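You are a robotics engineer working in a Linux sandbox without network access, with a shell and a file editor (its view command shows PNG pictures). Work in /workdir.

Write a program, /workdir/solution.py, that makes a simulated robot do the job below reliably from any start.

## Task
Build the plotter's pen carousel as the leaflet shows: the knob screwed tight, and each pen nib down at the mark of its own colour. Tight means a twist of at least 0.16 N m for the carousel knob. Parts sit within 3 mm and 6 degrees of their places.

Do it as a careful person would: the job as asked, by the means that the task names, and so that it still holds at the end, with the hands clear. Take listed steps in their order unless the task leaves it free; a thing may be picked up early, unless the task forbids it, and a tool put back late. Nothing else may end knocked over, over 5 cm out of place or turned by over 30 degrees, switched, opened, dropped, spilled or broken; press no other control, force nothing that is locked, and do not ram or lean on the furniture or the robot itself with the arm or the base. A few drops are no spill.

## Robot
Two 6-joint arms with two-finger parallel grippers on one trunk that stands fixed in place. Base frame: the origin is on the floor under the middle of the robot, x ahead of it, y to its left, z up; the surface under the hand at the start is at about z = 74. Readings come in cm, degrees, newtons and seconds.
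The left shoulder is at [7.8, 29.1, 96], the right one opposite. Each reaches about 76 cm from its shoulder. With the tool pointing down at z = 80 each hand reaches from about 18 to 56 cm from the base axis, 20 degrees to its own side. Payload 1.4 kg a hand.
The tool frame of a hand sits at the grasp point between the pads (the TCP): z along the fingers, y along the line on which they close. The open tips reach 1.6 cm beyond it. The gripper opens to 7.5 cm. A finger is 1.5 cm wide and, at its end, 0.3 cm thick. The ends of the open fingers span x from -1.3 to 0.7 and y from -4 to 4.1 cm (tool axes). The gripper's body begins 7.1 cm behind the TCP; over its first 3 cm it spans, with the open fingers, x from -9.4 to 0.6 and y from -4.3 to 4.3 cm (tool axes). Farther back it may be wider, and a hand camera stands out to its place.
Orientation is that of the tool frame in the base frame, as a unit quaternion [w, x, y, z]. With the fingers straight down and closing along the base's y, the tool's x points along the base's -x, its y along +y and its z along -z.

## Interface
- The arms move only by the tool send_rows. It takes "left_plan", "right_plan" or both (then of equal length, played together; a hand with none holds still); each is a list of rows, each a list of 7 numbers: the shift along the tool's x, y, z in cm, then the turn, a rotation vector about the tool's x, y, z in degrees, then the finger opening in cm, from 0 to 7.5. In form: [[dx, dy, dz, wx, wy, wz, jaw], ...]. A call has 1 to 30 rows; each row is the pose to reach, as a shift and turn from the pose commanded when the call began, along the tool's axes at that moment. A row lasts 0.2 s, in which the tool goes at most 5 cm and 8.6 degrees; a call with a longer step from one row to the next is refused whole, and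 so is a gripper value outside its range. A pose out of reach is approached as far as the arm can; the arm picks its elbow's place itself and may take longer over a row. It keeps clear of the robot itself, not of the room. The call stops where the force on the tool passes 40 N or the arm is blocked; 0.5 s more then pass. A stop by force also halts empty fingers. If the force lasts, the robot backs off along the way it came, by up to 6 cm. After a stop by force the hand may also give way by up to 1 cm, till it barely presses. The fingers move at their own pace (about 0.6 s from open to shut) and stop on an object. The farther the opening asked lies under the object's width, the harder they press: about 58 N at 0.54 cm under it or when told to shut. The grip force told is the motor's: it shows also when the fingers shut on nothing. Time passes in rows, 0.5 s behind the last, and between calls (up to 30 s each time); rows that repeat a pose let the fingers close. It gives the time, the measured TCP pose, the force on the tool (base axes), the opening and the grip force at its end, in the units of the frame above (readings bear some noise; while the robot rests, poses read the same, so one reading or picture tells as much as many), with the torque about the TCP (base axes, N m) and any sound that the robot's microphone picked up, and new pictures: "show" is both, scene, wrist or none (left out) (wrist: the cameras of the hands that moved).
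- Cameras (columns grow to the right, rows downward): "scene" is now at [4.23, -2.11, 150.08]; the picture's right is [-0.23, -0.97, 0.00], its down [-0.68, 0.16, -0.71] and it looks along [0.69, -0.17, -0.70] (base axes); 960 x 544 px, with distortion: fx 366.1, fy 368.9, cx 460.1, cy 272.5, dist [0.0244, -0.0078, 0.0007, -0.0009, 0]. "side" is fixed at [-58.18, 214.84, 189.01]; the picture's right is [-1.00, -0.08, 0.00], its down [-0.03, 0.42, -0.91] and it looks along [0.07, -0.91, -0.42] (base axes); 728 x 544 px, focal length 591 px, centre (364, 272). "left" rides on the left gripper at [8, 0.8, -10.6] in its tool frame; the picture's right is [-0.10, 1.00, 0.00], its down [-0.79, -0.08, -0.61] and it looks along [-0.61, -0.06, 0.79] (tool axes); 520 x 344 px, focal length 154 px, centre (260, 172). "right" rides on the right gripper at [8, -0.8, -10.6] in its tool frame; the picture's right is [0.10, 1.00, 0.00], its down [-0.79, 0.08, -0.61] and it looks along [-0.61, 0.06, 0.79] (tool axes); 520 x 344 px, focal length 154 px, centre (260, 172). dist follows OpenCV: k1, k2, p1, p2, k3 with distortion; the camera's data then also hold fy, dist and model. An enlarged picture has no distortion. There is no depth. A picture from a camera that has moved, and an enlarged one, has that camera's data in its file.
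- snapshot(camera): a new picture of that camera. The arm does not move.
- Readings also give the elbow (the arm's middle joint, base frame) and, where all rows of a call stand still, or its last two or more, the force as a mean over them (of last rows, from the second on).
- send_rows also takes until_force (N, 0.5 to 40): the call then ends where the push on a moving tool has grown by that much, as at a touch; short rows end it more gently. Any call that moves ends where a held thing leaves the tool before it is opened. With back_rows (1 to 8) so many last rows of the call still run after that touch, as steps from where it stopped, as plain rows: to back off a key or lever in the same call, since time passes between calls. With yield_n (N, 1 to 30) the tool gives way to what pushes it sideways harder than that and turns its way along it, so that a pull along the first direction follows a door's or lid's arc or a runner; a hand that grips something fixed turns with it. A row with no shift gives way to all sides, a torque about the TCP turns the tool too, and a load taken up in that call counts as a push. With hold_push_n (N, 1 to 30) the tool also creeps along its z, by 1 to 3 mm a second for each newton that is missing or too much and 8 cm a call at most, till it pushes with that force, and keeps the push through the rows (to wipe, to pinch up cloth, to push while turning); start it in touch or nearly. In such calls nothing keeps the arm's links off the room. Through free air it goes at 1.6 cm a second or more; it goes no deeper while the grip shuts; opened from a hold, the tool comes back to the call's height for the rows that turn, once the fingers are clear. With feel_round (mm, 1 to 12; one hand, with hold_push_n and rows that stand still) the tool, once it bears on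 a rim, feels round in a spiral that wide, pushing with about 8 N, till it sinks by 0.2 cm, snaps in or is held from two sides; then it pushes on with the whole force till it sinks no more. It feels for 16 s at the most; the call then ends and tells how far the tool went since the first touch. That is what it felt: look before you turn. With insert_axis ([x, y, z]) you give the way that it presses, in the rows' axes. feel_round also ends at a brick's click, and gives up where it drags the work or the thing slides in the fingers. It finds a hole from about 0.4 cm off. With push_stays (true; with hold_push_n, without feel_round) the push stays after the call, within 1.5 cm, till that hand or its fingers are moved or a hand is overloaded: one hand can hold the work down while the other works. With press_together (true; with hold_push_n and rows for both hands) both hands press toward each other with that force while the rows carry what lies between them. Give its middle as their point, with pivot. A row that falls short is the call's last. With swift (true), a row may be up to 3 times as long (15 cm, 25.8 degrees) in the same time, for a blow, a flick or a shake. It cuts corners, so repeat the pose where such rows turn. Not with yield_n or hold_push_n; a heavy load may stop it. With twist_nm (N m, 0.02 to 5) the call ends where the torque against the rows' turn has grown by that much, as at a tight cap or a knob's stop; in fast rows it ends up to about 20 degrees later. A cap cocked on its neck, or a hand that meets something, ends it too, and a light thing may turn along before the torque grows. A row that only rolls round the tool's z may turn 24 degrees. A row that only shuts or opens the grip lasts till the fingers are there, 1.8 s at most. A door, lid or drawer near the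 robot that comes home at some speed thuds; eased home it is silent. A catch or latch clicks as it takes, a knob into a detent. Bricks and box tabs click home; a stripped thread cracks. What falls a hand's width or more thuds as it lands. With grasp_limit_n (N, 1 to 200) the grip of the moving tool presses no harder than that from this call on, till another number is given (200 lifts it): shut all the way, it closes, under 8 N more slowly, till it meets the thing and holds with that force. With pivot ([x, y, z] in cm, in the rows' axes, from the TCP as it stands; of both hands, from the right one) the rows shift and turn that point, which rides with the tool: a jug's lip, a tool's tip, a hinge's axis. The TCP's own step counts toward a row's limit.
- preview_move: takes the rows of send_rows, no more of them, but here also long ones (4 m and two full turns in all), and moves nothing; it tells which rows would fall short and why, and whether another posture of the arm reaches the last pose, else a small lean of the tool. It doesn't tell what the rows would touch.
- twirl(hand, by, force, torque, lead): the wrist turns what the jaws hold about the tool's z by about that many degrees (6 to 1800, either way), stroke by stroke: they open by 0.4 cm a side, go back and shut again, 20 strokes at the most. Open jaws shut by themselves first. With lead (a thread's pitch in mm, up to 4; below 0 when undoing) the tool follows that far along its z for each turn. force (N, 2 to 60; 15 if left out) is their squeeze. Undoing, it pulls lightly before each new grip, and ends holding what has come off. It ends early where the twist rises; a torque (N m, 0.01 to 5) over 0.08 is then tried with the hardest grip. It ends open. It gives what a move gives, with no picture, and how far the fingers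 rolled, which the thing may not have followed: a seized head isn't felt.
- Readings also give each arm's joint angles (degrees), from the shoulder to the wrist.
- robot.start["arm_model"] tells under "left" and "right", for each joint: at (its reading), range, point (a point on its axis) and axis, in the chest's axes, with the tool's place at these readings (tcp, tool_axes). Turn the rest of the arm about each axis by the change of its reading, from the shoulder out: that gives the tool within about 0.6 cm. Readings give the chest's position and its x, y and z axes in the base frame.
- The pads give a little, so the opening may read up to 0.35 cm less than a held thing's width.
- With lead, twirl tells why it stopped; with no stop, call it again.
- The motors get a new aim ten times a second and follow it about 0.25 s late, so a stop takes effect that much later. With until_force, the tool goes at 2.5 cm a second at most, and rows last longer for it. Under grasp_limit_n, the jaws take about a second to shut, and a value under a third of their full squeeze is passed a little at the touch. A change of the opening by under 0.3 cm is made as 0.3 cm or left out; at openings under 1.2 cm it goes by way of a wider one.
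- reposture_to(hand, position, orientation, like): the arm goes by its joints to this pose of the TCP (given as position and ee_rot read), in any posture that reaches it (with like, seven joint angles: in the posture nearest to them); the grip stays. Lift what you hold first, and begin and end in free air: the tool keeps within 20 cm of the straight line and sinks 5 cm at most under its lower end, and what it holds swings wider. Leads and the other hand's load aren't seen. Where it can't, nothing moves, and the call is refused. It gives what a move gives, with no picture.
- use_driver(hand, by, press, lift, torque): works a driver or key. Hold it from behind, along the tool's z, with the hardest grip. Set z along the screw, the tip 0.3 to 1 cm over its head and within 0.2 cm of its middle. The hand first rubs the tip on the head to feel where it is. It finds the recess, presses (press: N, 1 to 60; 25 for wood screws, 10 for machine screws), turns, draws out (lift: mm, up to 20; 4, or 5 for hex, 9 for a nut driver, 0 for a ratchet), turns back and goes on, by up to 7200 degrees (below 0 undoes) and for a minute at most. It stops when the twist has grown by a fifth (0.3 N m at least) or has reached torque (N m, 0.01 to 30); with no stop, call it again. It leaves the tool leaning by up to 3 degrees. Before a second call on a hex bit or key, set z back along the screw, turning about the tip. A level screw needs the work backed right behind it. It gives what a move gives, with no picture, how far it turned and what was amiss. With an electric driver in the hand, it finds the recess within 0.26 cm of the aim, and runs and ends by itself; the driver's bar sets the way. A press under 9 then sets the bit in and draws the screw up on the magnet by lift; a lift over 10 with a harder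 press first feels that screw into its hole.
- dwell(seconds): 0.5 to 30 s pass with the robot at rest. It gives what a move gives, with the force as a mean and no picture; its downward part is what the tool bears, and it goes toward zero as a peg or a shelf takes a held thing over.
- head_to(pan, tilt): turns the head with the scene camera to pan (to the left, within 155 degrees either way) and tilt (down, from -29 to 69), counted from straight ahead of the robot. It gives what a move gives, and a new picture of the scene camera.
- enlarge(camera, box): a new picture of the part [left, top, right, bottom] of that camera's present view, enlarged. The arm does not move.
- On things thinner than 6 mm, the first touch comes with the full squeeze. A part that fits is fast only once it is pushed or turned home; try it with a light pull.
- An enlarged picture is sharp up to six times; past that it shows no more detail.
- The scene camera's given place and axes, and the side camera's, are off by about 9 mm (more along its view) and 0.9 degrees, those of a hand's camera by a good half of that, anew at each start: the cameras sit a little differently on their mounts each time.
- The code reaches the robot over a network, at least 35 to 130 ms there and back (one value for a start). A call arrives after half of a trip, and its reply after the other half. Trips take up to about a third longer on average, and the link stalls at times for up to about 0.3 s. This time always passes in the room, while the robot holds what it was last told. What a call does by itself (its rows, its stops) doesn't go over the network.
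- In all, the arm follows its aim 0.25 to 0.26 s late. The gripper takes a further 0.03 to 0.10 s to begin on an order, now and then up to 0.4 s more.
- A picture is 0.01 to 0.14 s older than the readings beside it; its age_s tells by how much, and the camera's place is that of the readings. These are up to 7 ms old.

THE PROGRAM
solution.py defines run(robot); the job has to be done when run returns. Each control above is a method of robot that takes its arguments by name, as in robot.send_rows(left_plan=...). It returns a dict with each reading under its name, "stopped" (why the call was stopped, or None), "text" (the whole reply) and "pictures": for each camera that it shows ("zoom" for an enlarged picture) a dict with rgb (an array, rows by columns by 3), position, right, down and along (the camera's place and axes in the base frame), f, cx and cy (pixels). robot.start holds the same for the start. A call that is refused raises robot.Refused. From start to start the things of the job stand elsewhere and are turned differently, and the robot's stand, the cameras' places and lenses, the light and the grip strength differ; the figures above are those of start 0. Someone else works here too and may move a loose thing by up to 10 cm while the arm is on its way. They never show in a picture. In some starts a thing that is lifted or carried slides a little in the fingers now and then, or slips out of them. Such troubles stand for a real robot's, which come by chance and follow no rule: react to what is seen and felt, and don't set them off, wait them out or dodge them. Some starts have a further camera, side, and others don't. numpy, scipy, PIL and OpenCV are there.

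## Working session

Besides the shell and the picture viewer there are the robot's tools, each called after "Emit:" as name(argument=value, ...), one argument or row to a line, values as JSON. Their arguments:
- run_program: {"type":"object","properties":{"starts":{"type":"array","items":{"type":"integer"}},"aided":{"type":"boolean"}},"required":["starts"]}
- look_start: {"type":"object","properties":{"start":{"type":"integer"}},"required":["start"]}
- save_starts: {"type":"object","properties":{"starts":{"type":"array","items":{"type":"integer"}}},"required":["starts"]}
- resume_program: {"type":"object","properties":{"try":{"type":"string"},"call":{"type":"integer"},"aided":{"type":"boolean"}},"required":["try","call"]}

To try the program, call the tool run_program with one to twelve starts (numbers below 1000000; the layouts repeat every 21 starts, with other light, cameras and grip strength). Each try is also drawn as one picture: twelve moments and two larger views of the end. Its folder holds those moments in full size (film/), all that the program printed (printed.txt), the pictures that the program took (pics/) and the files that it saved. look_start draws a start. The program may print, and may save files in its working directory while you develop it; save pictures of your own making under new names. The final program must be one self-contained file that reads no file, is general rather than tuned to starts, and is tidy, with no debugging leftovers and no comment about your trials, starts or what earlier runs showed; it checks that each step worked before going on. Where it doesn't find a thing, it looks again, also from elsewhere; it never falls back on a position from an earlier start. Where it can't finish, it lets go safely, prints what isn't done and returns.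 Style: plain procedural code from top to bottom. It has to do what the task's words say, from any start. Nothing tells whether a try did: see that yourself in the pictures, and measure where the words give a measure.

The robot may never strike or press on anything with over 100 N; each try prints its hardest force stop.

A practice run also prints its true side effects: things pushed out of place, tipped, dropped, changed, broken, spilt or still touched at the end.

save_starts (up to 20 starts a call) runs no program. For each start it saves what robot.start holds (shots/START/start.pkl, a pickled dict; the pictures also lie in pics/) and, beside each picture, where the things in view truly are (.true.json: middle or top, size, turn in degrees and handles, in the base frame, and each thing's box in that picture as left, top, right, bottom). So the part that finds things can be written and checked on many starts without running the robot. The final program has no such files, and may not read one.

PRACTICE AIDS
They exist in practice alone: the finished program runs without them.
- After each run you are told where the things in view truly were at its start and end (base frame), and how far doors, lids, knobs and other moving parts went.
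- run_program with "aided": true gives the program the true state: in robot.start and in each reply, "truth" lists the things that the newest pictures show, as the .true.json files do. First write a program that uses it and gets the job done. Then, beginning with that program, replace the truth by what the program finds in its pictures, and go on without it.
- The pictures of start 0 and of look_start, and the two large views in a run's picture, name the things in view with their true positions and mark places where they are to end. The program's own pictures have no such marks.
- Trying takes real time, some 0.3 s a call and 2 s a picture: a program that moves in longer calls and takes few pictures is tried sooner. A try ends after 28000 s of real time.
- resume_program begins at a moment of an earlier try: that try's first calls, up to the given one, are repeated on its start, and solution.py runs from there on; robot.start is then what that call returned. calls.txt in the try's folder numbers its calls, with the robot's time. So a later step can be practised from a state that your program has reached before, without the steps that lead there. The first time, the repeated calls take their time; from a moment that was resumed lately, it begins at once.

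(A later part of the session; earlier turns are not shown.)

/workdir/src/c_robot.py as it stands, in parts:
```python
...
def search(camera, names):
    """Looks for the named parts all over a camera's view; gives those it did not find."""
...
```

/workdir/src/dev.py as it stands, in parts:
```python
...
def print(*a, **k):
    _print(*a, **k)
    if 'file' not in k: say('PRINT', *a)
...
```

View /workdir/pics/a.png

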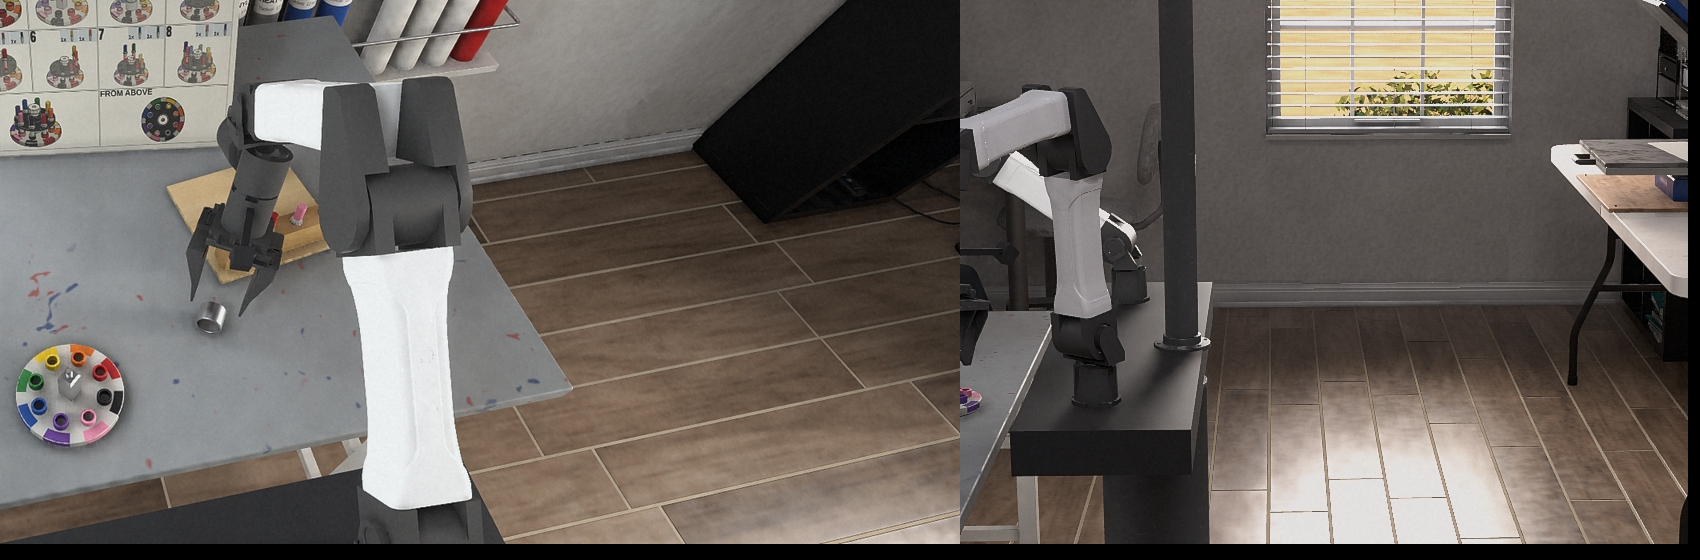

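```bash
cd /workdir && cat src/b_vision.py | sed -n 150,293p; W=200 ./lg 023_start39 'survey' 50 'L[0-9]|search|survey|PRINT'
```

```text
    for _, start in sorted(rough, key=lambda entry: -entry[0])[:3 + len(rough) // 30]:
        change, score = refine(picture, moved(scene, names, start), names, 2.5 * scale, slack)
        fits.append((change @ start, score))
    return max(fits, key=lambda fit: fit[1])


def polish(picture, scene, names, change, score):
    """Nudges a fit off edges that lie close beside the right ones, as long as that improves it."""
    for _ in range(3):
        point = middle(names[0], change @ scene[names[0]])
        way, (right, down) = point - picture["view"][:3, 3], picture["view"][:3, :2].T
        nudges = [shift(sign * step) for step in (.09 * right, .09 * down, .035 * way) for sign in (-1, 1)]
        nudges += [about(turn(angle * axis), point) for axis in (right, down) for angle in (-4, 4)]
        fits = [(nudge @ change, *refine(picture, moved(scene, names, nudge @ change), names, 1.5, (4, .6)))
                for nudge in nudges]
        start, step, better = max(fits, key=lambda fit: fit[2])
        if better < score + .015:
            break
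        change, score = step @ start, better
    return change, score


def likeness(rgb, grey, colour):
    """How much pixels look like a colour, from 0 to 1, given the table's grey."""
    rgb = rgb / grey
    brightest, dimmest = rgb.max(-1) + 1e-3, rgb.min(-1)
    if colour == "black":
        return ((.7 - brightest) / .25).clip(0, 1) * (brightest - dimmest < .1)
    miss = ((rgb / brightest[..., None] - TINT[colour]) ** 2).sum(-1)
    return np.exp(-miss / .035) * (brightest / .35).clip(0, 1)


def table_grey(rgb):
    rgb = rgb[::4, ::4].reshape(-1, 3)
    plain = rgb[(rgb.min(1) > .8 * rgb.max(1)) & (rgb.min(1) > 75)]
    return np.median(plain, 0) if len(plain) > 50 else np.full(3, 140.0)


def colour_map(picture, colour, scale):
    if (colour, scale) not in picture["maps"]:
        image = np.sqrt(likeness(picture["rgb"], picture["grey"], colour))
        picture["maps"][colour, scale] = cv2.resize(image, None, fx=1 / scale, fy=1 / scale,
                                                    interpolation=cv2.INTER_AREA)
    return picture["maps"][colour, scale]


def colour_match(picture, points, colour):
    colours = sample(picture["rgb"], project(picture, points))
    return likeness(colours, picture["grey"], colour).mean()


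def marks_match(picture, place):
    """How well the base's coloured marks agree with a pose of it."""
    return np.mean([colour_match(picture, apply(place, [(*polar(6.1, mark_angle(colour) + off), 1.4)
                                                        for off in (-7, 0, 7)]), colour)
                    for colour in MARKS])


def cap_shows(picture, place, colour):
    """Whether a pen's cap has that colour. Glare can make it look half like the next one."""
    matches = {other: colour_match(picture, apply(place, CAP), other) for other in PENS}
    return matches[colour] >= max(.11, .4 * max(matches.values()))


def attitudes(name):
    """The ways in which a part may be standing, leaning or lying."""
    tilts = {"base": (), "disc": ((8, 6), (22, 10)), "tube": ((20, 8), (55, 12), (90, 20)),
             "knob": ((20, 6), (65, 16), (90, 16), (160, 6), (180, 1))}.get(name, ((25, 10), (60, 20), (92, 30)))
    leans = [np.eye(3)] + [turn([*polar(tilt, 360 * i / count), 0]) for tilt, count in tilts for i in range(count)]
    spins = np.arange(0, 45, 7.5) if name in ("base", "disc") else [0]
    return [lean @ spin(angle) for lean in leans for angle in spins]


def best_spin(picture, place):
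    """The number of eighths of a turn that brings the base's marks into line."""
    return max(range(8), key=lambda i: marks_match(picture, place @ pose(spin(45 * i))))


def rested(picture, name, place, floor):
    """Slides a pose along the line of sight until the part rests on a floor."""
    way = middle(name, place) - picture["view"][:3, 3]
    return shift(way * (floor - hull(name, place)[:, 2].min()) / way[2]) @ place


def recognise(picture, scene, names, point, rotations):
    """The pose of a part, with what sits on it, whose look-alike shows near a point, and its score."""
    name = names[0]
    anchor = np.array(CAP[2] if name in PENS else shape_of(name)["middle"])
    places = [rested(picture, name, pose(rotation, point - rotation @ anchor), TABLE + floor)
              for rotation in rotations for floor in ((1.5, 5) if name in PENS else (.5,))]
    scene = moved(scene, names, places[0] @ inv(scene[name]))
    change, score = locate(picture, scene, names, [place @ inv(places[0]) for place in places],
                           4 if name == "base" else 2.5, (10, 2))
    if .25 < score < .55:
        change, score = polish(picture, scene, names, change, score)
    place = change @ places[0]
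    if name == "base":
        place = place @ pose(spin(45 * best_spin(picture, place)))
        score *= marks_match(picture, place) > .3
    elif name == "disc":
        place = max((place, place @ pose(spin(45))),
                    key=lambda p: refine(picture, {**scene, name: p}, names, 1, (1, .1))[1])
    elif name == "tube" and place[:3, 2] @ (.3, 0, 1) < 0:
        place = place @ about(turn([180, 0, 0]), SHAPES["tube"]["middle"])
    elif name in PENS:
        score *= cap_shows(picture, place, name)
    return refine(picture, moved(scene, names, place @ inv(places[0])), names, 2, (10, 1.5))[0] @ place, score


def blobs(image, size):
    """How much each pixel is the middle of a bright spot of that size."""
    dy, dx = np.gradient(cv2.GaussianBlur(image.astype(np.float32), (0, 0), size))
    (yy, xy), xx = np.gradient(dy), np.gradient(dx, axis=1)
    return -(xx + yy) / 2 - np.hypot((xx - yy) / 2, xy)


def candidates(picture, scene, name, last):
    """The points of the table that look most like a part, best first; its last place is favoured."""
    per_cm, (low, high) = 6, AREA[[0, 2]]
    points = np.mgrid[low[0]:high[0]:1 / per_cm, low[1]:high[1]:1 / per_cm, low[2]:low[2] + 1][..., 0].T
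    pixels = project(picture, points)
    rgb, grey = sample(picture["rgb"], pixels), picture["grey"]
    size = per_cm * {"base": 4.5, "disc": 3.5, "tube": 1, "knob": 1.1}.get(name, .7)
    light = np.log(rgb / grey + .1)
    if name == "base":
        heat = np.prod([cv2.GaussianBlur(likeness(rgb, grey, colour), (0, 0), size)
                        for colour in ("red", "yellow", "green", "blue")], 0)
    elif name in TINT:
        heat = blobs(likeness(rgb, grey, name), size)
    else:
        heat = blobs(light.max(2) + light.min(2) if name == "knob" else -light.max(2), size)
    weight = picture["free"].astype(np.float32)
    for other, place in scene.items():
        if "rack" not in other:
            paint_out(weight, project(picture, hull(other, place)), .1, 4)
    heat = heat * sample(weight, pixels) * ((pixels > 0) & (pixels < picture["size"])).all(2)
    if last is not None:
        heat *= .2 + np.exp(-(norm(points[..., :2] - last[:2, 3], axis=2) / 16) ** 2)
    for _ in range(20 if name == "tube" else 10):
        _, peak, _, cell = cv2.minMaxLoc(heat)
        if peak <= 0:
            return
        yield points[cell[::-1]]
        cv2.circle(heat, cell, int(2.5 * per_cm + size), 0, -1)
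survey
search scene
 L1 base 0.75 g6 at [56.56 -2.2 74.45] moved [1.81 0.27 -3.68] [1.1 0.8 38.4] tilt 1.3 
 L2 disc 0.73 g102 at [64.25 21.37 72.55] moved [2.77 1.86 -2.85] [0.9 0.8 28.8] tilt 1.2 
 L3 red 0.53 g2 at [51.9 -30.89 75.94] moved [1.95 -1.15 -2.83] [0.5 0.5 0.] tilt 0.7 
 L4 black 0.53 g2 at [52.39 23.94 76.51] moved [1.83 0.8 -2.27] [1. 0.6 0.] tilt 1.1 
 L5 yellow 0.52 g2 at [51.99 32.73 76.54] moved [1.58 1.17 -2.24] [0.6 1.1 0.] tilt 1.3 
 L6 orange 0.52 g2 at [52.03 -39.44 76.24] moved [1.93 -1.43 -2.53] [-0.2 0.2 -0.] tilt 0.3 
 L7 blue 0.54 g2 at [51.68 -26.51 76.] moved [1.58 -0.83 -2.77] [0.6 0.9 0.] tilt 1.0 
 L8 green 0.56 g2 at [52.46 19.49 76.68] moved [1.43 0.56 -2.1] [1. 0.2 0.] tilt 1.0 
 L9 pink 0.23 g2 at [68.37 -19.12 79.42] moved [1.43 -0.93 0.64] [0.4 1.9 0.] tilt 1.9 
 L10 pink 0.23 g2 at [66.02 0.39 82.9] moved [-0.92 -1.06 4.12] [-0.2 -1.1 0.] tilt 1.1 
 L11 pink 0.51 g2 at [51.41 -34.8 76.94] moved [1.63 -1.16 -1.84] [-1.1 -1.5 -0.] tilt 1.9 
 L12 purple 0.57 g2 at [51.93 28.17 76.92] moved [1.21 0.66 -1.85] [1.3 -0.1 0.] tilt 1.3 
 L13 knob 0.27 g46 at [74.69 -20.91 75.13] moved [-0.28 0.01 -0.57] [161.4 5.9 4.3] tilt 161.3 
 L14 knob 0.28 polished at [77.25 -21.54 72.6] moved [2.28 -0.62 -3.1] [164.1 5.9 5.6] tilt 163.9 
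 L15 knob 0.66 g46 at [59.57 -33.62 72.32] moved [2.17 -1.49 -3.38] [1.3 1.4 -1.1] tilt 1.9 
 L16 tube 0.42 g41 at [62.84 -23.01 74.62] moved [-0.08 0.02 -1.28] [1.3 -0.8 -0.] tilt 1.6 
 L17 tube 0.59 polished at [64.19 -23.52 73.06] moved [1.28 -0.49 -2.84] [1.1 1.3 -2.1] tilt 1.7 
 L18 fingers 0.77 g15 at [30.88 18.9 87.78] moved [-0.17 0.71 0.76] [0. -0.2 -0.1] tilt 179.6 
 L19 base 0.81 g7 at [56.94 -3.8 77.51] moved [2.81 -1.63 -0.27] [-0.1 0.7 -0.7] tilt 0.7 
 L20 fingers 0.77 g15 at [31.53 -18.35 87.18] moved [0.36 -0.35 0.32] [-0.1 -0.1 0.1] tilt 179.6 
 L21 base 0.71 g7 at [57.08 -3.51 78.05] moved [-0.07 0.15 0.42] [1.2 -0.4 -2.7] tilt 1.3 
 L22 base 0.71 g7 at [56.82 -3.2 77.75] moved [-0.01 0.25 0.12] [0.8 0.2 0.1] tilt 0.9 
 L23 base 0.71 g7 at [56.9 -3.36 77.68] moved [0.05 -0.05 0.05] [-0. -0.1 -0.1] tilt 0.1 
 L24 base 0.72 g1 at [57. -3.49 77.58] moved [0.11 -0.14 -0.04] [-0.1 0.3 -0.2] tilt 0.4 
 L25 base 0.71 g3 at [55.81 -3.9 78.15] moved [-0. -0. -0.01] [0.2 -1.2 0.2] tilt 2.0 
 L26 base 0.70 g3 at [35.01 -6.03 79.64] moved [0. 0.01 -0.] [-0.1 -0. -0.] tilt 0.4 
 L27 base 0.70 g3 at [34.9 -6.1 77.58] moved [0.01 0.01 0.05] [0.3 -0.7 -0.] tilt 0.6 
 L28 tube 0.44 g7 at [65.74 -25.93 75.58] moved [-1.9 -0.76 3.04] [1.5 -1.7 -0.] tilt 2.3 
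 L29 tube 0.63 polished at [64.83 -25.48 76.12] moved [-2.82 -0.32 3.58] [0.3 0.5 -3.9] tilt 0.5 
 L30 tube 0.62 g1 at [64.85 -25.42 76.16] moved [0.02 0.07 0.03] [0. -0.1 -0.] tilt 0.5 
 L31 tube 0.59 g3 at [64.73 -25.37 77.76] moved [-0.07 0.04 -0.08] [0. 0.1 0.] tilt 0.6 
 L32 tube 0.61 polished at [64.72 -25.37 77.77] moved [-0.08 0.04 -0.07] [-0. 0.1 -3.9] tilt 0.5 
 L33 base 0.72 g5 at [34.84 -6.13 77.68] moved [-0.01 -0.04 0.05] [0.1 -0. -0.1] tilt 0.1 
 L34 tube 0.72 g3 at [34.69 -5.95 84.16] moved [0.01 0.01 -0.01] [-0.1 0.1 0.] tilt 0.2 
 L35 base 0.70 g1 at [34.86 -6.16 77.59] moved [0.03 -0.02 -0.03] [-0.1 0.2 -0.1] tilt 0.2 
 L36 tube 0.71 g1 at [34.87 -6.15 81.7] moved [-0.01 -0.01 0.] [0. -0. 0.] tilt 0.4 
 L37 base 0.72 g1 at [34.84 -6.1 77.62] moved [-0.04 0.05 -0.01] [-0.1 0.1 0.] tilt 0.1 
 L38 tube 0.67 g1 at [34.82 -6.09 80.32] moved [-0.01 -0.01 0.] [-0.1 -0. 0.] tilt 0.2 
 L39 base 0.67 g1 at [34.91 -6.11 77.58] moved [0.06 -0.02 -0.04] [-0.2 0.1 -0.] tilt 0.2 
 L40 tube 0.67 g1 at [34.89 -6.18 78.44] moved [0. 0. -0.] [0.1 0.1 0.] tilt 0.3 
 L41 base 0.63 g1 at [34.82 -6.05 77.66] moved [-0.09 0.06 0.04] [0.1 -0.2 0.1] tilt 0.2 
 L42 tube 0.57 g1 at [34.98 -6.04 76.74] moved [0.07 0.04 -0.02] [-0.1 0. 0.] tilt 0.1 
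 L43 tube 0.61 polished at [34.97 -6.04 76.74] moved [0.06 0.04 -0.02] [-0.1 0. -3.9] tilt 0.1 
 L44 base 0.70 g1 at [34.87 -6.09 77.65] moved [0.05 -0.04 0.03] [-0.1 0.1 -0.1] tilt 0.1 
 L45 tube 0.67 g1 at [34.96 -6.12 76.77] moved [-0.01 -0.07 -0.03] [-0. 0. 0.] tilt 0.1 
 L46 disc 0.00 g7 at [67.88 21.22 71.14] moved [0.59 1.34 -1.4] [0. 0. 0.] tilt 1.2 
 L47 disc 0.00 g91 at [67.95 21.19 71.37] moved [0.66 1.31 -1.17] [-10. -17.3 0.] tilt 18.8 
PRINT disc: the disc is not where it was; looking again
```

```bash
cd /workdir && python3 - <<'E'
import glob,re,numpy as np
from collections import Counter
big=[]
allf=[]
for f in sorted(glob.glob('runs/02[013]_*/log.txt')):
    ctx=''
    for l in open(f):
        if not l.startswith(' '): ctx=l.strip()
        m=re.search(r'#(\d+).* F \[([^\]]*)\]',l)
        if m:
            F=np.linalg.norm([float(x) for x in m.group(2).split()])
            allf.append(F)
            if F>10: big.append((f.split('/')[1],m.group(1),round(F),ctx,l.strip()[-90:]))
print(len(allf),np.percentile(allf,[50,90,99,99.9]))
for b in big: print(b)
E
```

```text
10968 [ 1.41421356  2.44948974 11.09053651 17.94787202]
('020_start21', '33', 12, 'plan_grasp base', '.3  80.1] n4 d[0. 0. 2.] err[-0.9  -0.32 -1.11] 2.7 F [ -0.  -0. -12.] Tz 0.03 jaw 1.99 41')
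('020_start21', '35', 12, 'set_down right', '3  81.2] n2 d[0. 0. 1.] err[ 0.04 -0.03  0.03] 0.2 F [  1.   1. -12.] Tz -0.02 jaw 1.99 41')
('020_start21', '36', 12, 'set_down right', ' d[-16.77   8.     0.09] err[-0.08 -0.28 -0.29] 0.9 F [  1.   0. -12.] Tz 0.01 jaw 1.99 41')
('020_start21', '38', 11, 'set_down right', ".71] err[ 0.09 -0.02  0.11] 0.6 F [ -0.  -0. -11.] Tz 0.04 jaw 1.99 42 {'until_force': 20}")
('020_start22', '30', 13, 'plan_grasp base', '-7.7 80. ] n4 d[0. 0. 2.] err[-0.91 -0.29 -1.22] 2.5 F [ -0.   0. -13.] Tz 0.0 jaw 1.98 50')
('020_start22', '32', 12, 'set_down right', '81. ] n2 d[-0.  0.  1.] err[-0.01 -0.04 -0.01] 0.0 F [ -1.  -0. -12.] Tz -0.01 jaw 1.98 50')
('020_start22', '33', 11, 'set_down right', ' d[-17.18   1.51   0.2 ] err[ 0.08 -0.26 -0.2 ] 0.5 F [  1.   1. -11.] Tz 0.02 jaw 1.98 50')
('020_start22', '35', 10, 'set_down right', " -0.8 ] err[0.09 0.03 0.26] 0.3 F [ -1.  -0. -10.] Tz 0.01 jaw 1.98 50 {'until_force': 20}")
('020_start22', '36', 11, 'set_down right', ".26] err[-0.01 -0.02 -0.05] 0.3 F [  0.   0. -11.] Tz 0.01 jaw 1.98 50 {'until_force': 20}")
('020_start23', '30', 12, 'plan_grasp base', ' 80.1] n4 d[-0. -0.  2.] err[-1.13 -0.51 -1.23] 3.0 F [  1.  -0. -12.] Tz -0.02 jaw 2.0 42')
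('020_start23', '32', 12, 'set_down right', '1.6 -9.2 82.3] n2 d[0. 0. 2.] err[0.15 0.08 0.19] 0.5 F [  0.  -0. -12.] Tz 0.0 jaw 2.0 42')
('020_start23', '33', 12, 'set_down right', ' d[-16.83   3.03  -0.19] err[-0.16 -0.51 -0.32] 0.8 F [  1.   1. -12.] Tz -0.02 jaw 2.0 42')
('020_start23', '34', 11, 'set_down right', '1.5] n2 d[ 0.16  0.51 -0.4 ] err[0.02 0.08 0.18] 0.6 F [  0.  -0. -11.] Tz 0.02 jaw 2.0 42')
('020_start24', '35', 12, 'plan_grasp base', '.4  80.1] n4 d[0. 0. 2.] err[-1.03 -0.23 -1.21] 2.9 F [  0.   0. -12.] Tz -0.02 jaw 2.0 43')
('020_start24', '37', 12, 'set_down right', '20.6  89. ] n5 d[0. 0. 9.] err[-0.21 -0.16 -0.02] 0.3 F [  1.  -0. -12.] Tz 0.0 jaw 2.0 43')
('020_start24', '38', 10, 'set_down right', '13 d[-16.64  14.35   0.02] err[-0.15 -0.3  -0.25] 1.2 F [  1.   0. -10.] Tz 0.0 jaw 2.0 42')
('020_start24', '39', 11, 'set_down right', '.3] n5 d[ 0.15  0.3  -7.53] err[0.19 0.05 0.01] 0.1 F [ -1.   0. -11.] Tz -0.02 jaw 2.0 42')
('020_start25', '32', 12, 'plan_grasp base', '7  80. ] n4 d[0. 0. 2.] err[-1.16 -0.42 -1.23] 3.0 F [  0.   0. -12.] Tz -0.02 jaw 1.99 43')
('020_start25', '34', 12, 'set_down right', '.6  82. ] n2 d[-0.  0.  2.] err[0.06 0.11 0.02] 0.4 F [  1.   0. -12.] Tz 0.02 jaw 1.99 43')
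('020_start25', '35', 12, 'set_down right', '3 d[-15.77   8.41  -0.02] err[ 0.11 -0.4  -0.28] 1.1 F [  1.   1. -12.] Tz 0.0 jaw 1.99 43')
('020_start25', '38', 11, 'set_down right', "09] err[ 0.15 -0.03 -0.13] 0.1 F [ -2.  -2. -11.] Tz -0.03 jaw 1.99 43 {'until_force': 20}")
('020_start25', '39', 12, 'set_down right', ".13] err[ 0.05  0.07 -0.  ] 0.2 F [  2.   1. -12.] Tz 0.03 jaw 1.99 44 {'until_force': 20}")
('020_start26', '32', 12, 'plan_grasp base', '80.1] n4 d[-0.  0.  2.] err[-0.97 -0.31 -1.18] 2.6 F [  2.   1. -12.] Tz -0.01 jaw 1.99 45')
('020_start26', '34', 12, 'set_down right', '16.   81.1] n2 d[0. 0. 1.] err[0.   0.02 0.04] 0.1 F [  0.   1. -12.] Tz -0.05 jaw 1.99 46')
('020_start26', '35', 12, 'set_down right', ' d[-15.89   9.73   0.13] err[ 0.05 -0.46 -0.27] 1.3 F [  1.   2. -12.] Tz 0.01 jaw 1.99 45')
('020_start26', '37', 12, 'set_down right', "73] err[ 0.06 -0.02  0.12] 0.2 F [ -2.  -0. -12.] Tz -0.01 jaw 1.99 46 {'until_force': 20}")
('020_start27', '33', 11, 'plan_grasp base', '4.5  80.1] n4 d[0. 0. 2.] err[-0.93 -0.4  -1.11] 2.7 F [ -1.  -0. -11.] Tz 0.01 jaw 2.0 46')
('020_start27', '35', 12, 'set_down right', ' 81. ] n2 d[ 0. -0.  1.] err[ 0.03 -0.03 -0.15] 0.0 F [ -2.  -0. -12.] Tz -0.03 jaw 2.0 46')
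('020_start27', '36', 11, 'set_down right', ' d[-22.29   8.29   0.32] err[-0.12 -0.3  -0.48] 1.1 F [  0.   1. -11.] Tz -0.01 jaw 2.0 46')
('020_start27', '38', 11, 'set_down right', " -0.52] err[0.1  0.03 0.19] 0.1 F [ -1.  -1. -11.] Tz -0.01 jaw 2.0 46 {'until_force': 20}")
('020_start28', '34', 11, 'plan_grasp base', ' 80.2] n4 d[-0. -0.  2.] err[-1.04 -0.17 -0.98] 2.7 F [  1.   0. -11.] Tz 0.02 jaw 1.98 44')
('020_start28', '36', 12, 'set_down right', '.9  86. ] n4 d[0. 0. 6.] err[-0.09  0.04 -0.2 ] 0.1 F [  1.   0. -12.] Tz 0.01 jaw 1.98 45')
('020_start28', '37', 11, 'set_down right', 'd[-16.72  16.68   0.2 ] err[ 0.04 -0.54 -0.14] 1.0 F [  1.   1. -11.] Tz -0.02 jaw 1.98 45')
('020_start28', '38', 11, 'set_down right', ' n3 d[-0.04  0.54 -4.89] err[ 0.16 -0.05  0.21] 0.5 F [  1.   1. -11.] Tz 0.01 jaw 1.98 45')
('020_start28', '40', 10, 'set_down right', "1.21] err[-0.01 -0.02 -0.05] 0.2 F [ -1.  -1. -10.] Tz 0.0 jaw 1.98 45 {'until_force': 20}")
('020_start29', '33', 12, 'plan_grasp base', '.2  80. ] n4 d[0. 0. 2.] err[-1.12 -0.3  -1.12] 3.0 F [ -0.   0. -12.] Tz 0.03 jaw 1.98 45')
('020_start29', '35', 12, 'set_down right', '87.2] n4 d[-0. -0.  7.] err[-0.1  -0.19  0.12] 0.4 F [  1.   0. -12.] Tz -0.02 jaw 1.98 46')
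('020_start29', '36', 12, 'set_down right', ' d[-16.    13.13  -0.12] err[-0.07 -0.46 -0.26] 1.2 F [  2.   1. -12.] Tz 0.01 jaw 1.98 46')
('020_start29', '37', 11, 'set_down right', '2] n4 d[ 0.07  0.46 -5.64] err[0.2  0.09 0.05] 0.5 F [ -0.   1. -11.] Tz -0.01 jaw 1.98 45')
('020_start29', '39', 10, 'set_down right', " -1.05] err[0.01 0.05 0.1 ] 0.3 F [ -1.  -0. -10.] Tz 0.01 jaw 1.98 46 {'until_force': 20}")
('020_start30', '37', 12, 'plan_grasp base', '7  80.4] n4 d[0. 0. 2.] err[-1.13 -0.19 -1.08] 3.2 F [ -3.  -1. -12.] Tz -0.04 jaw 1.98 42')
('020_start30', '39', 12, 'set_down right', '88.3] n5 d[-0.  0.  8.] err[-0.18 -0.27 -0.04] 0.2 F [  1.   0. -12.] Tz -0.01 jaw 1.98 42')
('020_start30', '40', 11, 'set_down right', ' d[-16.91  15.94   0.04] err[-0.29 -0.28 -0.35] 1.1 F [  1.   2. -11.] Tz 0.04 jaw 1.98 42')
('020_start30', '41', 11, 'set_down right', '7] n4 d[ 0.29  0.28 -6.56] err[0.37 0.16 0.25] 0.5 F [ -1.   0. -11.] Tz -0.02 jaw 1.98 42')
('020_start30', '43', 10, 'set_down right', "25] err[-0.    0.08 -0.05] 0.3 F [  2.   1. -10.] Tz -0.03 jaw 1.98 42 {'until_force': 20}")
('020_start31', '29', 12, 'plan_grasp base', '.5 80.1] n4 d[0. 0. 2.] err[-0.94 -0.45 -1.1 ] 2.6 F [ -1.  -1. -12.] Tz -0.02 jaw 1.98 42')
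('020_start31', '31', 12, 'set_down right', ' -8.4 81.1] n2 d[0. 0. 1.] err[0.1  0.07 0.01] 0.4 F [  1.  -1. -12.] Tz -0.01 jaw 1.98 43')
('020_start31', '32', 10, 'set_down right', 'd[-16.46   2.16   0.1 ] err[-0.31 -0.49 -0.29] 0.7 F [  0.   1. -10.] Tz -0.02 jaw 1.98 42')
('020_start32', '33', 12, 'plan_grasp base', '.7  80. ] n4 d[0. 0. 2.] err[-0.92 -0.39 -1.2 ] 2.8 F [ -2.  -1. -12.] Tz 0.02 jaw 1.99 44')
('020_start32', '35', 12, 'set_down right', '.7  81.1] n2 d[0. 0. 1.] err[ 0.04 -0.02  0.1 ] 0.3 F [  2.   1. -12.] Tz 0.02 jaw 1.99 44')
('020_start32', '36', 12, 'set_down right', 'd[-16.83   7.51   0.06] err[ 0.03 -0.48 -0.23] 0.9 F [  2.   1. -12.] Tz -0.02 jaw 1.99 44')
('020_start32', '38', 10, 'set_down right', "76] err[ 0.   -0.02  0.2 ] 0.6 F [  1.   0. -10.] Tz -0.05 jaw 1.99 44 {'until_force': 20}")
('020_start32', '39', 11, 'set_down right', ".2 ] err[-0.02  0.01 -0.1 ] 0.1 F [ -1.  -1. -11.] Tz 0.01 jaw 1.99 44 {'until_force': 20}")
('021_start10', '33', 12, 'plan_grasp base', ' 80.2] n4 d[-0.  0.  2.] err[-0.85 -0.3  -1.04] 2.3 F [ -0.   0. -12.] Tz 0.01 jaw 1.99 41')
('021_start10', '35', 13, 'set_down right', '8.2 81.2] n2 d[0. 0. 1.] err[ 0.07  0.06 -0.01] 0.1 F [  1.   0. -13.] Tz 0.01 jaw 1.99 42')
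('021_start10', '36', 11, 'set_down right', ' d[-16.47   1.98   0.02] err[-0.31 -0.39 -0.06] 1.2 F [  1.   0. -11.] Tz 0.02 jaw 1.99 41')
('021_start10', '38', 11, 'set_down right', "94] err[-0.14 -0.05  0.04] 0.4 F [  0.   1. -11.] Tz -0.04 jaw 1.99 41 {'until_force': 20}")
('021_start10', '39', 11, 'set_down right', "-0.04] err[0.09 0.07 0.07] 0.4 F [ -0.  -0. -11.] Tz -0.01 jaw 1.99 41 {'until_force': 20}")
('021_start10', '370', 10, 'plan_grasp black', "0.02 -0.18] err[0.01 0.03 0.15] 0.2 F [ 2. -7.  7.] Tz 0.13 jaw 2.71 0 {'until_force': 20}")
('021_start10', '518', 13, 'set_down right', " -0.51] err[-0.01 -0.07  0.32] 0.8 F [ 3.  3. 12.] Tz 0.02 jaw 1.11 31 {'until_force': 20}")
('021_start10', '519', 17, 'set_down right', "-0.32] err[-0.03 -0.08  0.27] 0.6 F [ 4.  3. 16.] Tz -0.02 jaw 1.11 30 {'until_force': 20}")
('021_start10', '541', 15, 'set_down right', "-0.47] err[-0.05 -0.04  0.35] 0.6 F [ 2.  4. 14.] Tz -0.01 jaw 1.12 26 {'until_force': 20}")
('021_start10', '542', 19, 'set_down right', " -0.35] err[-0.09 -0.05  0.25] 0.2 F [ 6.  4. 18.] Tz 0.02 jaw 1.12 26 {'until_force': 20}")
('021_start10', '566', 12, 'set_down right', "-0.54] err[-0.06 -0.08  0.31] 0.6 F [ 2.  2. 12.] Tz -0.04 jaw 1.12 30 {'until_force': 20}")
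('021_start10', '567', 17, 'set_down right', "-0.31] err[-0.06 -0.06  0.26] 0.6 F [ 3.  3. 16.] Tz -0.02 jaw 1.12 30 {'until_force': 20}")
('021_start10', '588', 11, 'set_down right', "-1.24] err[-0.06 -0.04  0.58] 0.3 F [ 2.  3. 10.] Tz -0.01 jaw 1.14 31 {'until_force': 20}")
('021_start10', '589', 15, 'set_down right', "4 -0.58] err[ 0.01 -0.04  0.31] 0.5 F [ 3.  3. 14.] Tz 0.0 jaw 1.14 31 {'until_force': 20}")
('021_start10', '590', 19, 'set_down right', " -0.31] err[-0.04 -0.08  0.25] 0.5 F [ 4.  4. 18.] Tz 0.01 jaw 1.14 31 {'until_force': 20}")
('021_start10', '628', 10, 'set_down right', "4 -0.47] err[-0.03  0.    0.41] 0.8 F [ 2.  2. 10.] Tz 0.0 jaw 1.12 26 {'until_force': 20}")
('021_start10', '629', 19, 'set_down right', "-0.41] err[-0.05 -0.07  0.26] 0.3 F [ 5.  5. 18.] Tz -0.03 jaw 1.12 26 {'until_force': 20}")
('021_start10', '653', 14, 'set_down right', "-0.62] err[-0.05 -0.13  0.33] 0.4 F [ 2.  3. 14.] Tz -0.02 jaw 1.12 30 {'until_force': 20}")
('021_start10', '654', 20, 'set_down right', " -0.33] err[-0.04 -0.09  0.27] 0.9 F [ 4.  4. 19.] Tz 0.01 jaw 1.12 31 {'until_force': 20}")
('021_start10', '676', 14, 'set_down right', "-0.62] err[ 0.05 -0.06  0.32] 0.6 F [ 3.  3. 13.] Tz -0.02 jaw 1.11 30 {'until_force': 20}")
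('021_start10', '677', 19, 'set_down right', " -0.32] err[-0.01 -0.06  0.25] 0.4 F [ 4.  4. 18.] Tz 0.01 jaw 1.11 31 {'until_force': 20}")
('021_start10', '700', 15, 'set_down right', "-0.49] err[ 0.03 -0.08  0.35] 0.4 F [ 4.  4. 14.] Tz -0.02 jaw 1.12 31 {'until_force': 20}")
('021_start10', '701', 18, 'set_down right', "-0.35] err[ 0.03 -0.07  0.28] 0.4 F [ 4.  4. 17.] Tz -0.01 jaw 1.12 31 {'until_force': 20}")
('021_start10', '724', 10, 'set_down right', " -0.41] err[-0.26 -0.21  0.35] 1.5 F [-1. -1. 10.] Tz 0.02 jaw 1.12 31 {'until_force': 20}")
('021_start10', '725', 13, 'set_down right', " -0.35] err[-0.31 -0.23  0.3 ] 0.8 F [ 1.  0. 13.] Tz 0.04 jaw 1.12 31 {'until_force': 20}")
('021_start10', '726', 13, 'set_down right', "3 -0.3 ] err[-0.26 -0.21  0.3 ] 1.2 F [-1.  0. 13.] Tz 0.0 jaw 1.12 31 {'until_force': 20}")
('021_start10', '976', 10, 'set_down right', "-1.25] err[-0.05 -0.15  0.72] 1.1 F [ 1.  2. 10.] Tz -0.01 jaw 1.11 30 {'until_force': 20}")
('021_start10', '977', 16, 'set_down right', "-0.72] err[-0.1  -0.11  0.62] 0.9 F [ 4.  3. 15.] Tz -0.01 jaw 1.11 30 {'until_force': 20}")
('021_start10', '978', 21, 'set_down right', "-0.62] err[-0.27 -0.19  0.47] 1.2 F [ 5.  5. 20.] Tz -0.05 jaw 1.11 30 {'until_force': 20}")
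('021_start10', '979', 25, 'set_down right', " -0.47] err[-0.28 -0.2   0.45] 1.2 F [ 6.  6. 23.] Tz 0.01 jaw 1.11 30 {'until_force': 20}")
('021_start10', '980', 26, 'set_down right', "-0.45] err[-0.3  -0.21  0.42] 1.5 F [ 6.  6. 25.] Tz -0.02 jaw 1.11 30 {'until_force': 20}")
('021_start19', '31', 12, 'plan_grasp base', '80.4] n4 d[ 0. -0.  2.] err[-0.68 -0.27 -1.01] 2.2 F [  5.   1. -11.] Tz -0.01 jaw 1.99 46')
('021_start19', '33', 12, 'set_down right', 'n2 d[-0.42 -0.17  1.  ] err[-0.13 -0.   -0.29] 0.4 F [  4.   2. -11.] Tz -0.02 jaw 1.99 45')
('021_start19', '34', 12, 'set_down right', 'd[-21.26   3.43   0.39] err[-0.08 -0.56 -0.29] 1.1 F [  1.   1. -12.] Tz -0.01 jaw 1.99 46')
('021_start19', '37', 11, 'set_down right', "16] err[-0.01 -0.06 -0.04] 0.2 F [ -0.   0. -11.] Tz -0.01 jaw 1.99 46 {'until_force': 20}")
('021_start2', '30', 12, 'plan_grasp base', '.1 80. ] n4 d[0. 0. 2.] err[-1.01 -0.38 -1.23] 2.9 F [  0.   1. -12.] Tz -0.03 jaw 1.98 42')
('021_start2', '32', 11, 'set_down right', '-9.2 82. ] n2 d[0. 0. 2.] err[ 0.04 -0.01  0.03] 0.4 F [  0.  -0. -11.] Tz 0.0 jaw 1.98 42')
('021_start2', '33', 11, 'set_down right', 'd[-16.81   2.9   -0.03] err[-0.08 -0.49 -0.2 ] 0.6 F [  1.   1. -11.] Tz -0.01 jaw 1.98 42')
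('021_start2', '34', 12, 'set_down right', 'n2 d[ 0.08  0.49 -0.56] err[-0.04  0.12  0.07] 0.3 F [  1.   1. -12.] Tz -0.01 jaw 1.98 42')
('021_start2', '36', 11, 'set_down right', "1.07] err[ 0.   -0.03  0.11] 0.2 F [ -1.   1. -11.] Tz 0.0 jaw 1.98 42 {'until_force': 20}")
('021_start5', '33', 12, 'plan_grasp base', '  80. ] n4 d[ 0. -0.  2.] err[-1.   -0.25 -1.28] 2.7 F [  1.   0. -12.] Tz 0.0 jaw 1.99 46')
('021_start5', '35', 11, 'set_down right', '82.1] n2 d[-0.  0.  2.] err[-0.01  0.08  0.16] 0.4 F [  0.   1. -11.] Tz -0.02 jaw 1.99 46')
('021_start5', '36', 12, 'set_down right', '2 d[-15.85   9.71  -0.16] err[-0.02 -0.55 -0.29] 1.2 F [ -0.  -0. -12.] Tz 0.0 jaw 1.99 46')
('021_start5', '37', 12, 'set_down right', ' n2 d[ 0.02  0.55 -0.43] err[ 0.07 -0.01  0.13] 0.4 F [ -1.   0. -12.] Tz 0.02 jaw 1.99 45')
('021_start5', '39', 12, 'set_down right', "1.13] err[-0.   -0.06  0.1 ] 0.4 F [ -2.  -1. -12.] Tz 0.0 jaw 1.99 45 {'until_force': 20}")
('021_start5', '179', 11, 'lower right', "3 -0.61] err[-0.18 -0.09  0.46] 0.3 F [ 0. -2. 11.] Tz 0.0 jaw 3.02 27 {'until_force': 15}")
('023_start33', '32', 11, 'plan_grasp base', '79.9] n4 d[ 0. -0.  2.] err[-1.03 -0.5  -1.24] 2.8 F [  1.   0. -11.] Tz -0.01 jaw 1.98 42')
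('023_start33', '34', 11, 'set_down right', '-7.3 82. ] n2 d[-0. -0.  2.] err[0.   0.02 0.05] 0.3 F [ -2.  -1. -11.] Tz 0.0 jaw 1.98 42')
('023_start33', '35', 12, 'set_down right', 'd[-15.71   1.11  -0.05] err[-0.06 -0.43 -0.28] 0.4 F [  1.   1. -12.] Tz -0.02 jaw 1.98 42')
('023_start33', '36', 10, 'set_down right', 'n2 d[ 0.06  0.43 -0.48] err[-0.03  0.15  0.2 ] 0.4 F [  0.  -1. -10.] Tz -0.02 jaw 1.98 41')
('023_start33', '38', 10, 'set_down right', ".21] err[ 0.07 -0.11  0.07] 0.3 F [ -1.   0. -10.] Tz 0.01 jaw 1.98 42 {'until_force': 20}")
('023_start34', '32', 12, 'plan_grasp base', '.4  80.1] n4 d[0. 0. 2.] err[-1.16 -0.27 -1.18] 2.8 F [  0.  -0. -12.] Tz 0.03 jaw 1.98 46')
('023_start34', '34', 12, 'set_down right', '.3  81.2] n2 d[ 0. -0.  1.] err[0.13 0.04 0.08] 0.4 F [  0.  -1. -12.] Tz 0.02 jaw 1.98 45')
('023_start34', '35', 11, 'set_down right', 'd[-20.79  10.16   0.09] err[-0.08 -0.55 -0.5 ] 1.0 F [  0.   0. -11.] Tz -0.05 jaw 1.98 45')
('023_start34', '37', 11, 'set_down right', ".5 ] err[ 0.04 -0.13  0.16] 0.5 F [  1.  -0. -11.] Tz 0.02 jaw 1.98 46 {'until_force': 20}")
('023_start34', '38', 11, 'set_down right', "3 -0.16] err[0.03 0.08 0.07] 0.2 F [ -1.  -1. -11.] Tz 0.0 jaw 1.98 45 {'until_force': 20}")
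('023_start35', '32', 14, 'plan_grasp base', '.9  80.1] n4 d[0. 0. 2.] err[-0.88 -0.31 -1.01] 2.5 F [ -1.   0. -14.] Tz 0.03 jaw 1.98 46')
('023_start35', '34', 12, 'set_down right', '.9  81.1] n2 d[0. 0. 1.] err[-0.04 -0.02  0.02] 0.0 F [ -0.   0. -12.] Tz 0.01 jaw 1.98 47')
('023_start35', '35', 13, 'set_down right', ' d[-15.88   6.69  -0.02] err[-0.15 -0.3  -0.14] 0.9 F [ -1.  -0. -13.] Tz 0.01 jaw 1.98 46')
('023_start35', '37', 11, 'set_down right', "0.85] err[-0.   -0.11  0.15] 0.3 F [  0.   0. -11.] Tz 0.0 jaw 1.98 46 {'until_force': 20}")
('023_start35', '38', 11, 'set_down right', ".15] err[ 0.02 -0.09 -0.16] 0.1 F [ -0.  -1. -11.] Tz 0.01 jaw 1.98 46 {'until_force': 20}")
('023_start36', '31', 12, 'plan_grasp base', '  80.2] n4 d[-0. -0.  2.] err[-0.81 -0.37 -1.13] 2.2 F [  0.  -0. -12.] Tz 0.0 jaw 1.98 42')
('023_start36', '33', 13, 'set_down right', '81.2] n2 d[ 0. -0.  1.] err[ 0.04 -0.01  0.05] 0.3 F [ -0.  -1. -13.] Tz -0.01 jaw 1.98 42')
('023_start36', '34', 11, 'set_down right', ' d[-16.58   8.23   0.12] err[-0.12 -0.32 -0.14] 1.1 F [ -2.  -1. -11.] Tz 0.04 jaw 1.98 42')
('023_start36', '36', 11, 'set_down right', ".87] err[-0.03 -0.09  0.14] 0.3 F [ -0.  -0. -11.] Tz 0.01 jaw 1.98 42 {'until_force': 20}")
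('023_start36', '37', 11, 'set_down right', ".14] err[-0.06 -0.05  0.01] 0.1 F [ -0.  -1. -11.] Tz 0.01 jaw 1.98 42 {'until_force': 20}")
('023_start37', '32', 12, 'plan_grasp base', ' 80.2] n4 d[-0. -0.  2.] err[-1.02 -0.31 -1.15] 2.8 F [ -0.   0. -12.] Tz 0.02 jaw 1.99 42')
('023_start37', '34', 12, 'set_down right', ' 81.2] n2 d[-0. -0.  1.] err[ 0.01 -0.07 -0.03] 0.2 F [  0.  -0. -12.] Tz 0.02 jaw 1.99 42')
('023_start37', '35', 11, 'set_down right', ' d[-21.22   8.71   0.14] err[-0.16 -0.51 -0.32] 0.8 F [  1.   1. -11.] Tz 0.02 jaw 1.99 42')
('023_start37', '37', 11, 'set_down right', "0.68] err[ 0.01 -0.06  0.11] 0.6 F [  0.  -0. -11.] Tz 0.0 jaw 1.99 42 {'until_force': 20}")
('023_start37', '85', 11, 'plan_grasp tube', "4 -0.27] err[-0.08 -0.08  0.14] 0.6 F [-2. -1. 11.] Tz -0.2 jaw 6.16 0 {'until_force': 20}")
('023_start37', '87', 19, 'plan_grasp tube', '.8] n2 d[ 0.09  0.17 -0.52] err[-0.01 -0.15  0.41] 0.5 F [-4. -1. 19.] Tz -0.25 jaw 6.16 0')
('023_start37', '88', 23, 'plan_grasp tube', '.6] n2 d[ 0.01  0.15 -0.41] err[-0.14 -0.13  0.27] 0.6 F [-2. -2. 23.] Tz -0.38 jaw 6.12 0')
('023_start37', '89', 26, 'plan_grasp tube', '.6] n2 d[ 0.14  0.13 -0.27] err[-0.1  -0.05  0.22] 0.8 F [-3. -3. 26.] Tz -0.46 jaw 6.12 0')
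('023_start37', '90', 13, 'plan_grasp tube', 'at 46 N (the readings are from after the stop); the commanded pose is now the measured one')
('023_start38', '31', 12, 'plan_grasp base', '  80. ] n4 d[ 0. -0.  2.] err[-0.82 -0.29 -1.08] 2.5 F [ -5.  -2. -11.] Tz 0.0 jaw 2.01 50')
('023_start38', '33', 12, 'set_down right', ' 85.1] n4 d[ 0. -0.  5.] err[-0.    0.05  0.09] 0.2 F [ -3.  -1. -12.] Tz 0.03 jaw 2.01 50')
('023_start38', '34', 11, 'set_down right', ' d[-21.69   4.13  -0.09] err[ 0.06 -0.33 -0.47] 1.2 F [  1.   1. -11.] Tz 0.01 jaw 2.01 50')
('023_start38', '35', 12, 'set_down right', '.3] n3 d[-0.06  0.33 -3.49] err[0.05 0.04 0.24] 0.3 F [  0.   0. -12.] Tz 0.02 jaw 2.01 50')
('023_start38', '37', 11, 'set_down right', "24] err[ 0.03 -0.   -0.06] 0.2 F [  2.   0. -11.] Tz -0.01 jaw 2.01 50 {'until_force': 20}")
('023_start39', '37', 10, 'plan_grasp base', '3.8 79.9] n4 d[0. 0. 2.] err[-1.12 -0.44 -1.45] 3.2 F [  2.   2. -10.] Tz -0.04 jaw 2.0 45')
('023_start39', '39', 11, 'set_down right', '-4.  81.5] n2 d[0. 0. 2.] err[-0.31 -0.12 -0.34] 0.7 F [  0.   1. -11.] Tz 0.02 jaw 2.0 44')
('023_start39', '40', 12, 'set_down right', '7 d[-20.5   -2.2    0.34] err[-0.13 -0.61 -0.85] 1.6 F [  2.   0. -12.] Tz 0.03 jaw 2.0 44')
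('023_start39', '41', 12, 'set_down right', '.4] n2 d[0.13 0.61 0.32] err[ 0.   -0.03  0.02] 0.4 F [  1.   0. -12.] Tz -0.01 jaw 2.0 45')
('023_start39', '43', 10, 'set_down right', "1.02] err[-0.   -0.01  0.13] 0.3 F [  0.   1. -10.] Tz 0.02 jaw 2.0 45 {'until_force': 20}")
('023_start40', '28', 14, 'plan_grasp base', ' 80.1] n4 d[-0.  0.  2.] err[-0.86 -0.36 -1.14] 2.2 F [ -6.  -2. -12.] Tz -0.03 jaw 2.0 46')
('023_start40', '30', 13, 'set_down right', ' n2 d[-0.22 -0.09  1.  ] err[-0.02 -0.01 -0.1 ] 0.1 F [  4.   3. -12.] Tz -0.04 jaw 2.0 46')
('023_start40', '31', 11, 'set_down right', '26 d[-21.41   3.43   0.23] err[-0.09 -0.43 -0.44] 1.1 F [  1.   1. -11.] Tz 0.0 jaw 2.0 47')
('023_start40', '33', 11, 'set_down right', ".56] err[ 0.03 -0.03  0.18] 0.4 F [  0.  -0. -11.] Tz -0.01 jaw 2.0 46 {'until_force': 20}")
('023_start40', '34', 11, 'set_down right', ".18] err[ 0.01 -0.02  0.07] 0.4 F [ -0.   0. -11.] Tz -0.02 jaw 2.0 46 {'until_force': 20}")
('023_start41', '33', 13, 'plan_grasp base', '5  80.2] n4 d[0. 0. 2.] err[-1.13 -0.12 -1.04] 2.9 F [  1.   0. -13.] Tz -0.01 jaw 1.98 43')
('023_start41', '35', 11, 'set_down right', '90.2] n6 d[ 0.  0. 10.] err[-0.27  0.07  0.  ] 0.3 F [  1.  -0. -11.] Tz -0.01 jaw 1.98 43')
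('023_start41', '36', 11, 'set_down right', ' d[-16.84  21.3    0.  ] err[-0.06 -0.58 -0.57] 1.4 F [  2.   1. -11.] Tz 0.01 jaw 1.98 42')
('023_start41', '37', 10, 'set_down right', '5] n5 d[ 0.06  0.58 -8.37] err[0.26 0.02 0.21] 0.6 F [ -0.  -1. -10.] Tz -0.01 jaw 1.98 42')
('023_start41', '39', 10, 'set_down right', " -1.22] err[0.05 0.07 0.05] 0.3 F [ -1.  -1. -10.] Tz 0.03 jaw 1.98 43 {'until_force': 20}")
('023_start43', '33', 12, 'plan_grasp base', '80. ] n4 d[ 0. -0.  2.] err[-0.91 -0.43 -1.26] 2.8 F [  1.  -0. -12.] Tz -0.01 jaw 1.99 50')
('023_start43', '35', 12, 'set_down right', '.8 82. ] n2 d[0. 0. 2.] err[ 0.07 -0.02  0.04] 0.2 F [ -1.   0. -12.] Tz -0.02 jaw 1.99 50')
('023_start43', '36', 12, 'set_down right', ' d[-17.2    1.66  -0.04] err[ 0.06 -0.2  -0.15] 1.0 F [  1.   1. -12.] Tz 0.05 jaw 1.99 50')
('023_start43', '37', 11, 'set_down right', '5] n2 d[-0.06  0.2  -0.59] err[0.07 0.01 0.23] 0.4 F [  0.   0. -11.] Tz -0.03 jaw 1.99 50')
('023_start43', '39', 11, 'set_down right', "23] err[-0.03 -0.02 -0.03] 0.2 F [  0.   0. -11.] Tz -0.01 jaw 1.99 50 {'until_force': 20}")
('023_start52', '30', 12, 'plan_grasp base', ' 80.1] n4 d[ 0. -0.  2.] err[-0.87 -0.37 -0.86] 2.5 F [  1.   0. -12.] Tz 0.03 jaw 1.98 42')
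('023_start52', '32', 11, 'set_down right', '81. ] n2 d[-0.  0.  1.] err[ 0.04  0.02 -0.12] 0.2 F [  0.  -0. -11.] Tz -0.01 jaw 1.98 41')
('023_start52', '33', 12, 'set_down right', 'd[-16.47   2.1    0.12] err[-0.25 -0.53 -0.14] 0.5 F [  1.   0. -12.] Tz -0.01 jaw 1.98 42')
('023_start55', '32', 12, 'plan_grasp base', '5  80. ] n4 d[0. 0. 2.] err[-1.03 -0.32 -1.18] 3.1 F [  0.   0. -12.] Tz -0.01 jaw 1.99 47')
('023_start55', '34', 12, 'set_down right', '  81.9] n2 d[-0.  0.  2.] err[ 0.06  0.11 -0.13] 0.1 F [ -1.  -0. -12.] Tz 0.0 jaw 1.99 47')
('023_start55', '58', 11, 'plan_grasp base', '8.7 80.2] n4 d[0. 0. 2.] err[-1.   -0.58 -0.86] 2.8 F [  1.   0. -11.] Tz 0.01 jaw 1.99 47')
('023_start55', '60', 12, 'set_down right', '.6 81.3] n2 d[0. 0. 1.] err[-0.01  0.01  0.02] 0.3 F [  0.   1. -12.] Tz -0.01 jaw 1.99 47')
('023_start55', '61', 11, 'set_down right', ' n7 d[-7.4   2.5  -0.02] err[ 0.13 -0.22 -0.16] 0.8 F [  1.   0. -11.] Tz 0.02 jaw 1.99 46')
('023_start55', '62', 12, 'set_down right', ' n2 d[-0.13  0.22  0.02] err[-0.   -0.13 -0.07] 0.4 F [  2.   1. -12.] Tz 0.03 jaw 1.99 47')
('023_start55', '64', 10, 'set_down right', "3 -0.93] err[0.04 0.02 0.22] 0.2 F [  0.  -1. -10.] Tz 0.0 jaw 1.99 46 {'until_force': 20}")
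('023_start55', '65', 11, 'set_down right', "0.22] err[-0.08 -0.02 -0.12] 0.2 F [ -2.   0. -11.] Tz 0.0 jaw 1.99 47 {'until_force': 20}")
```

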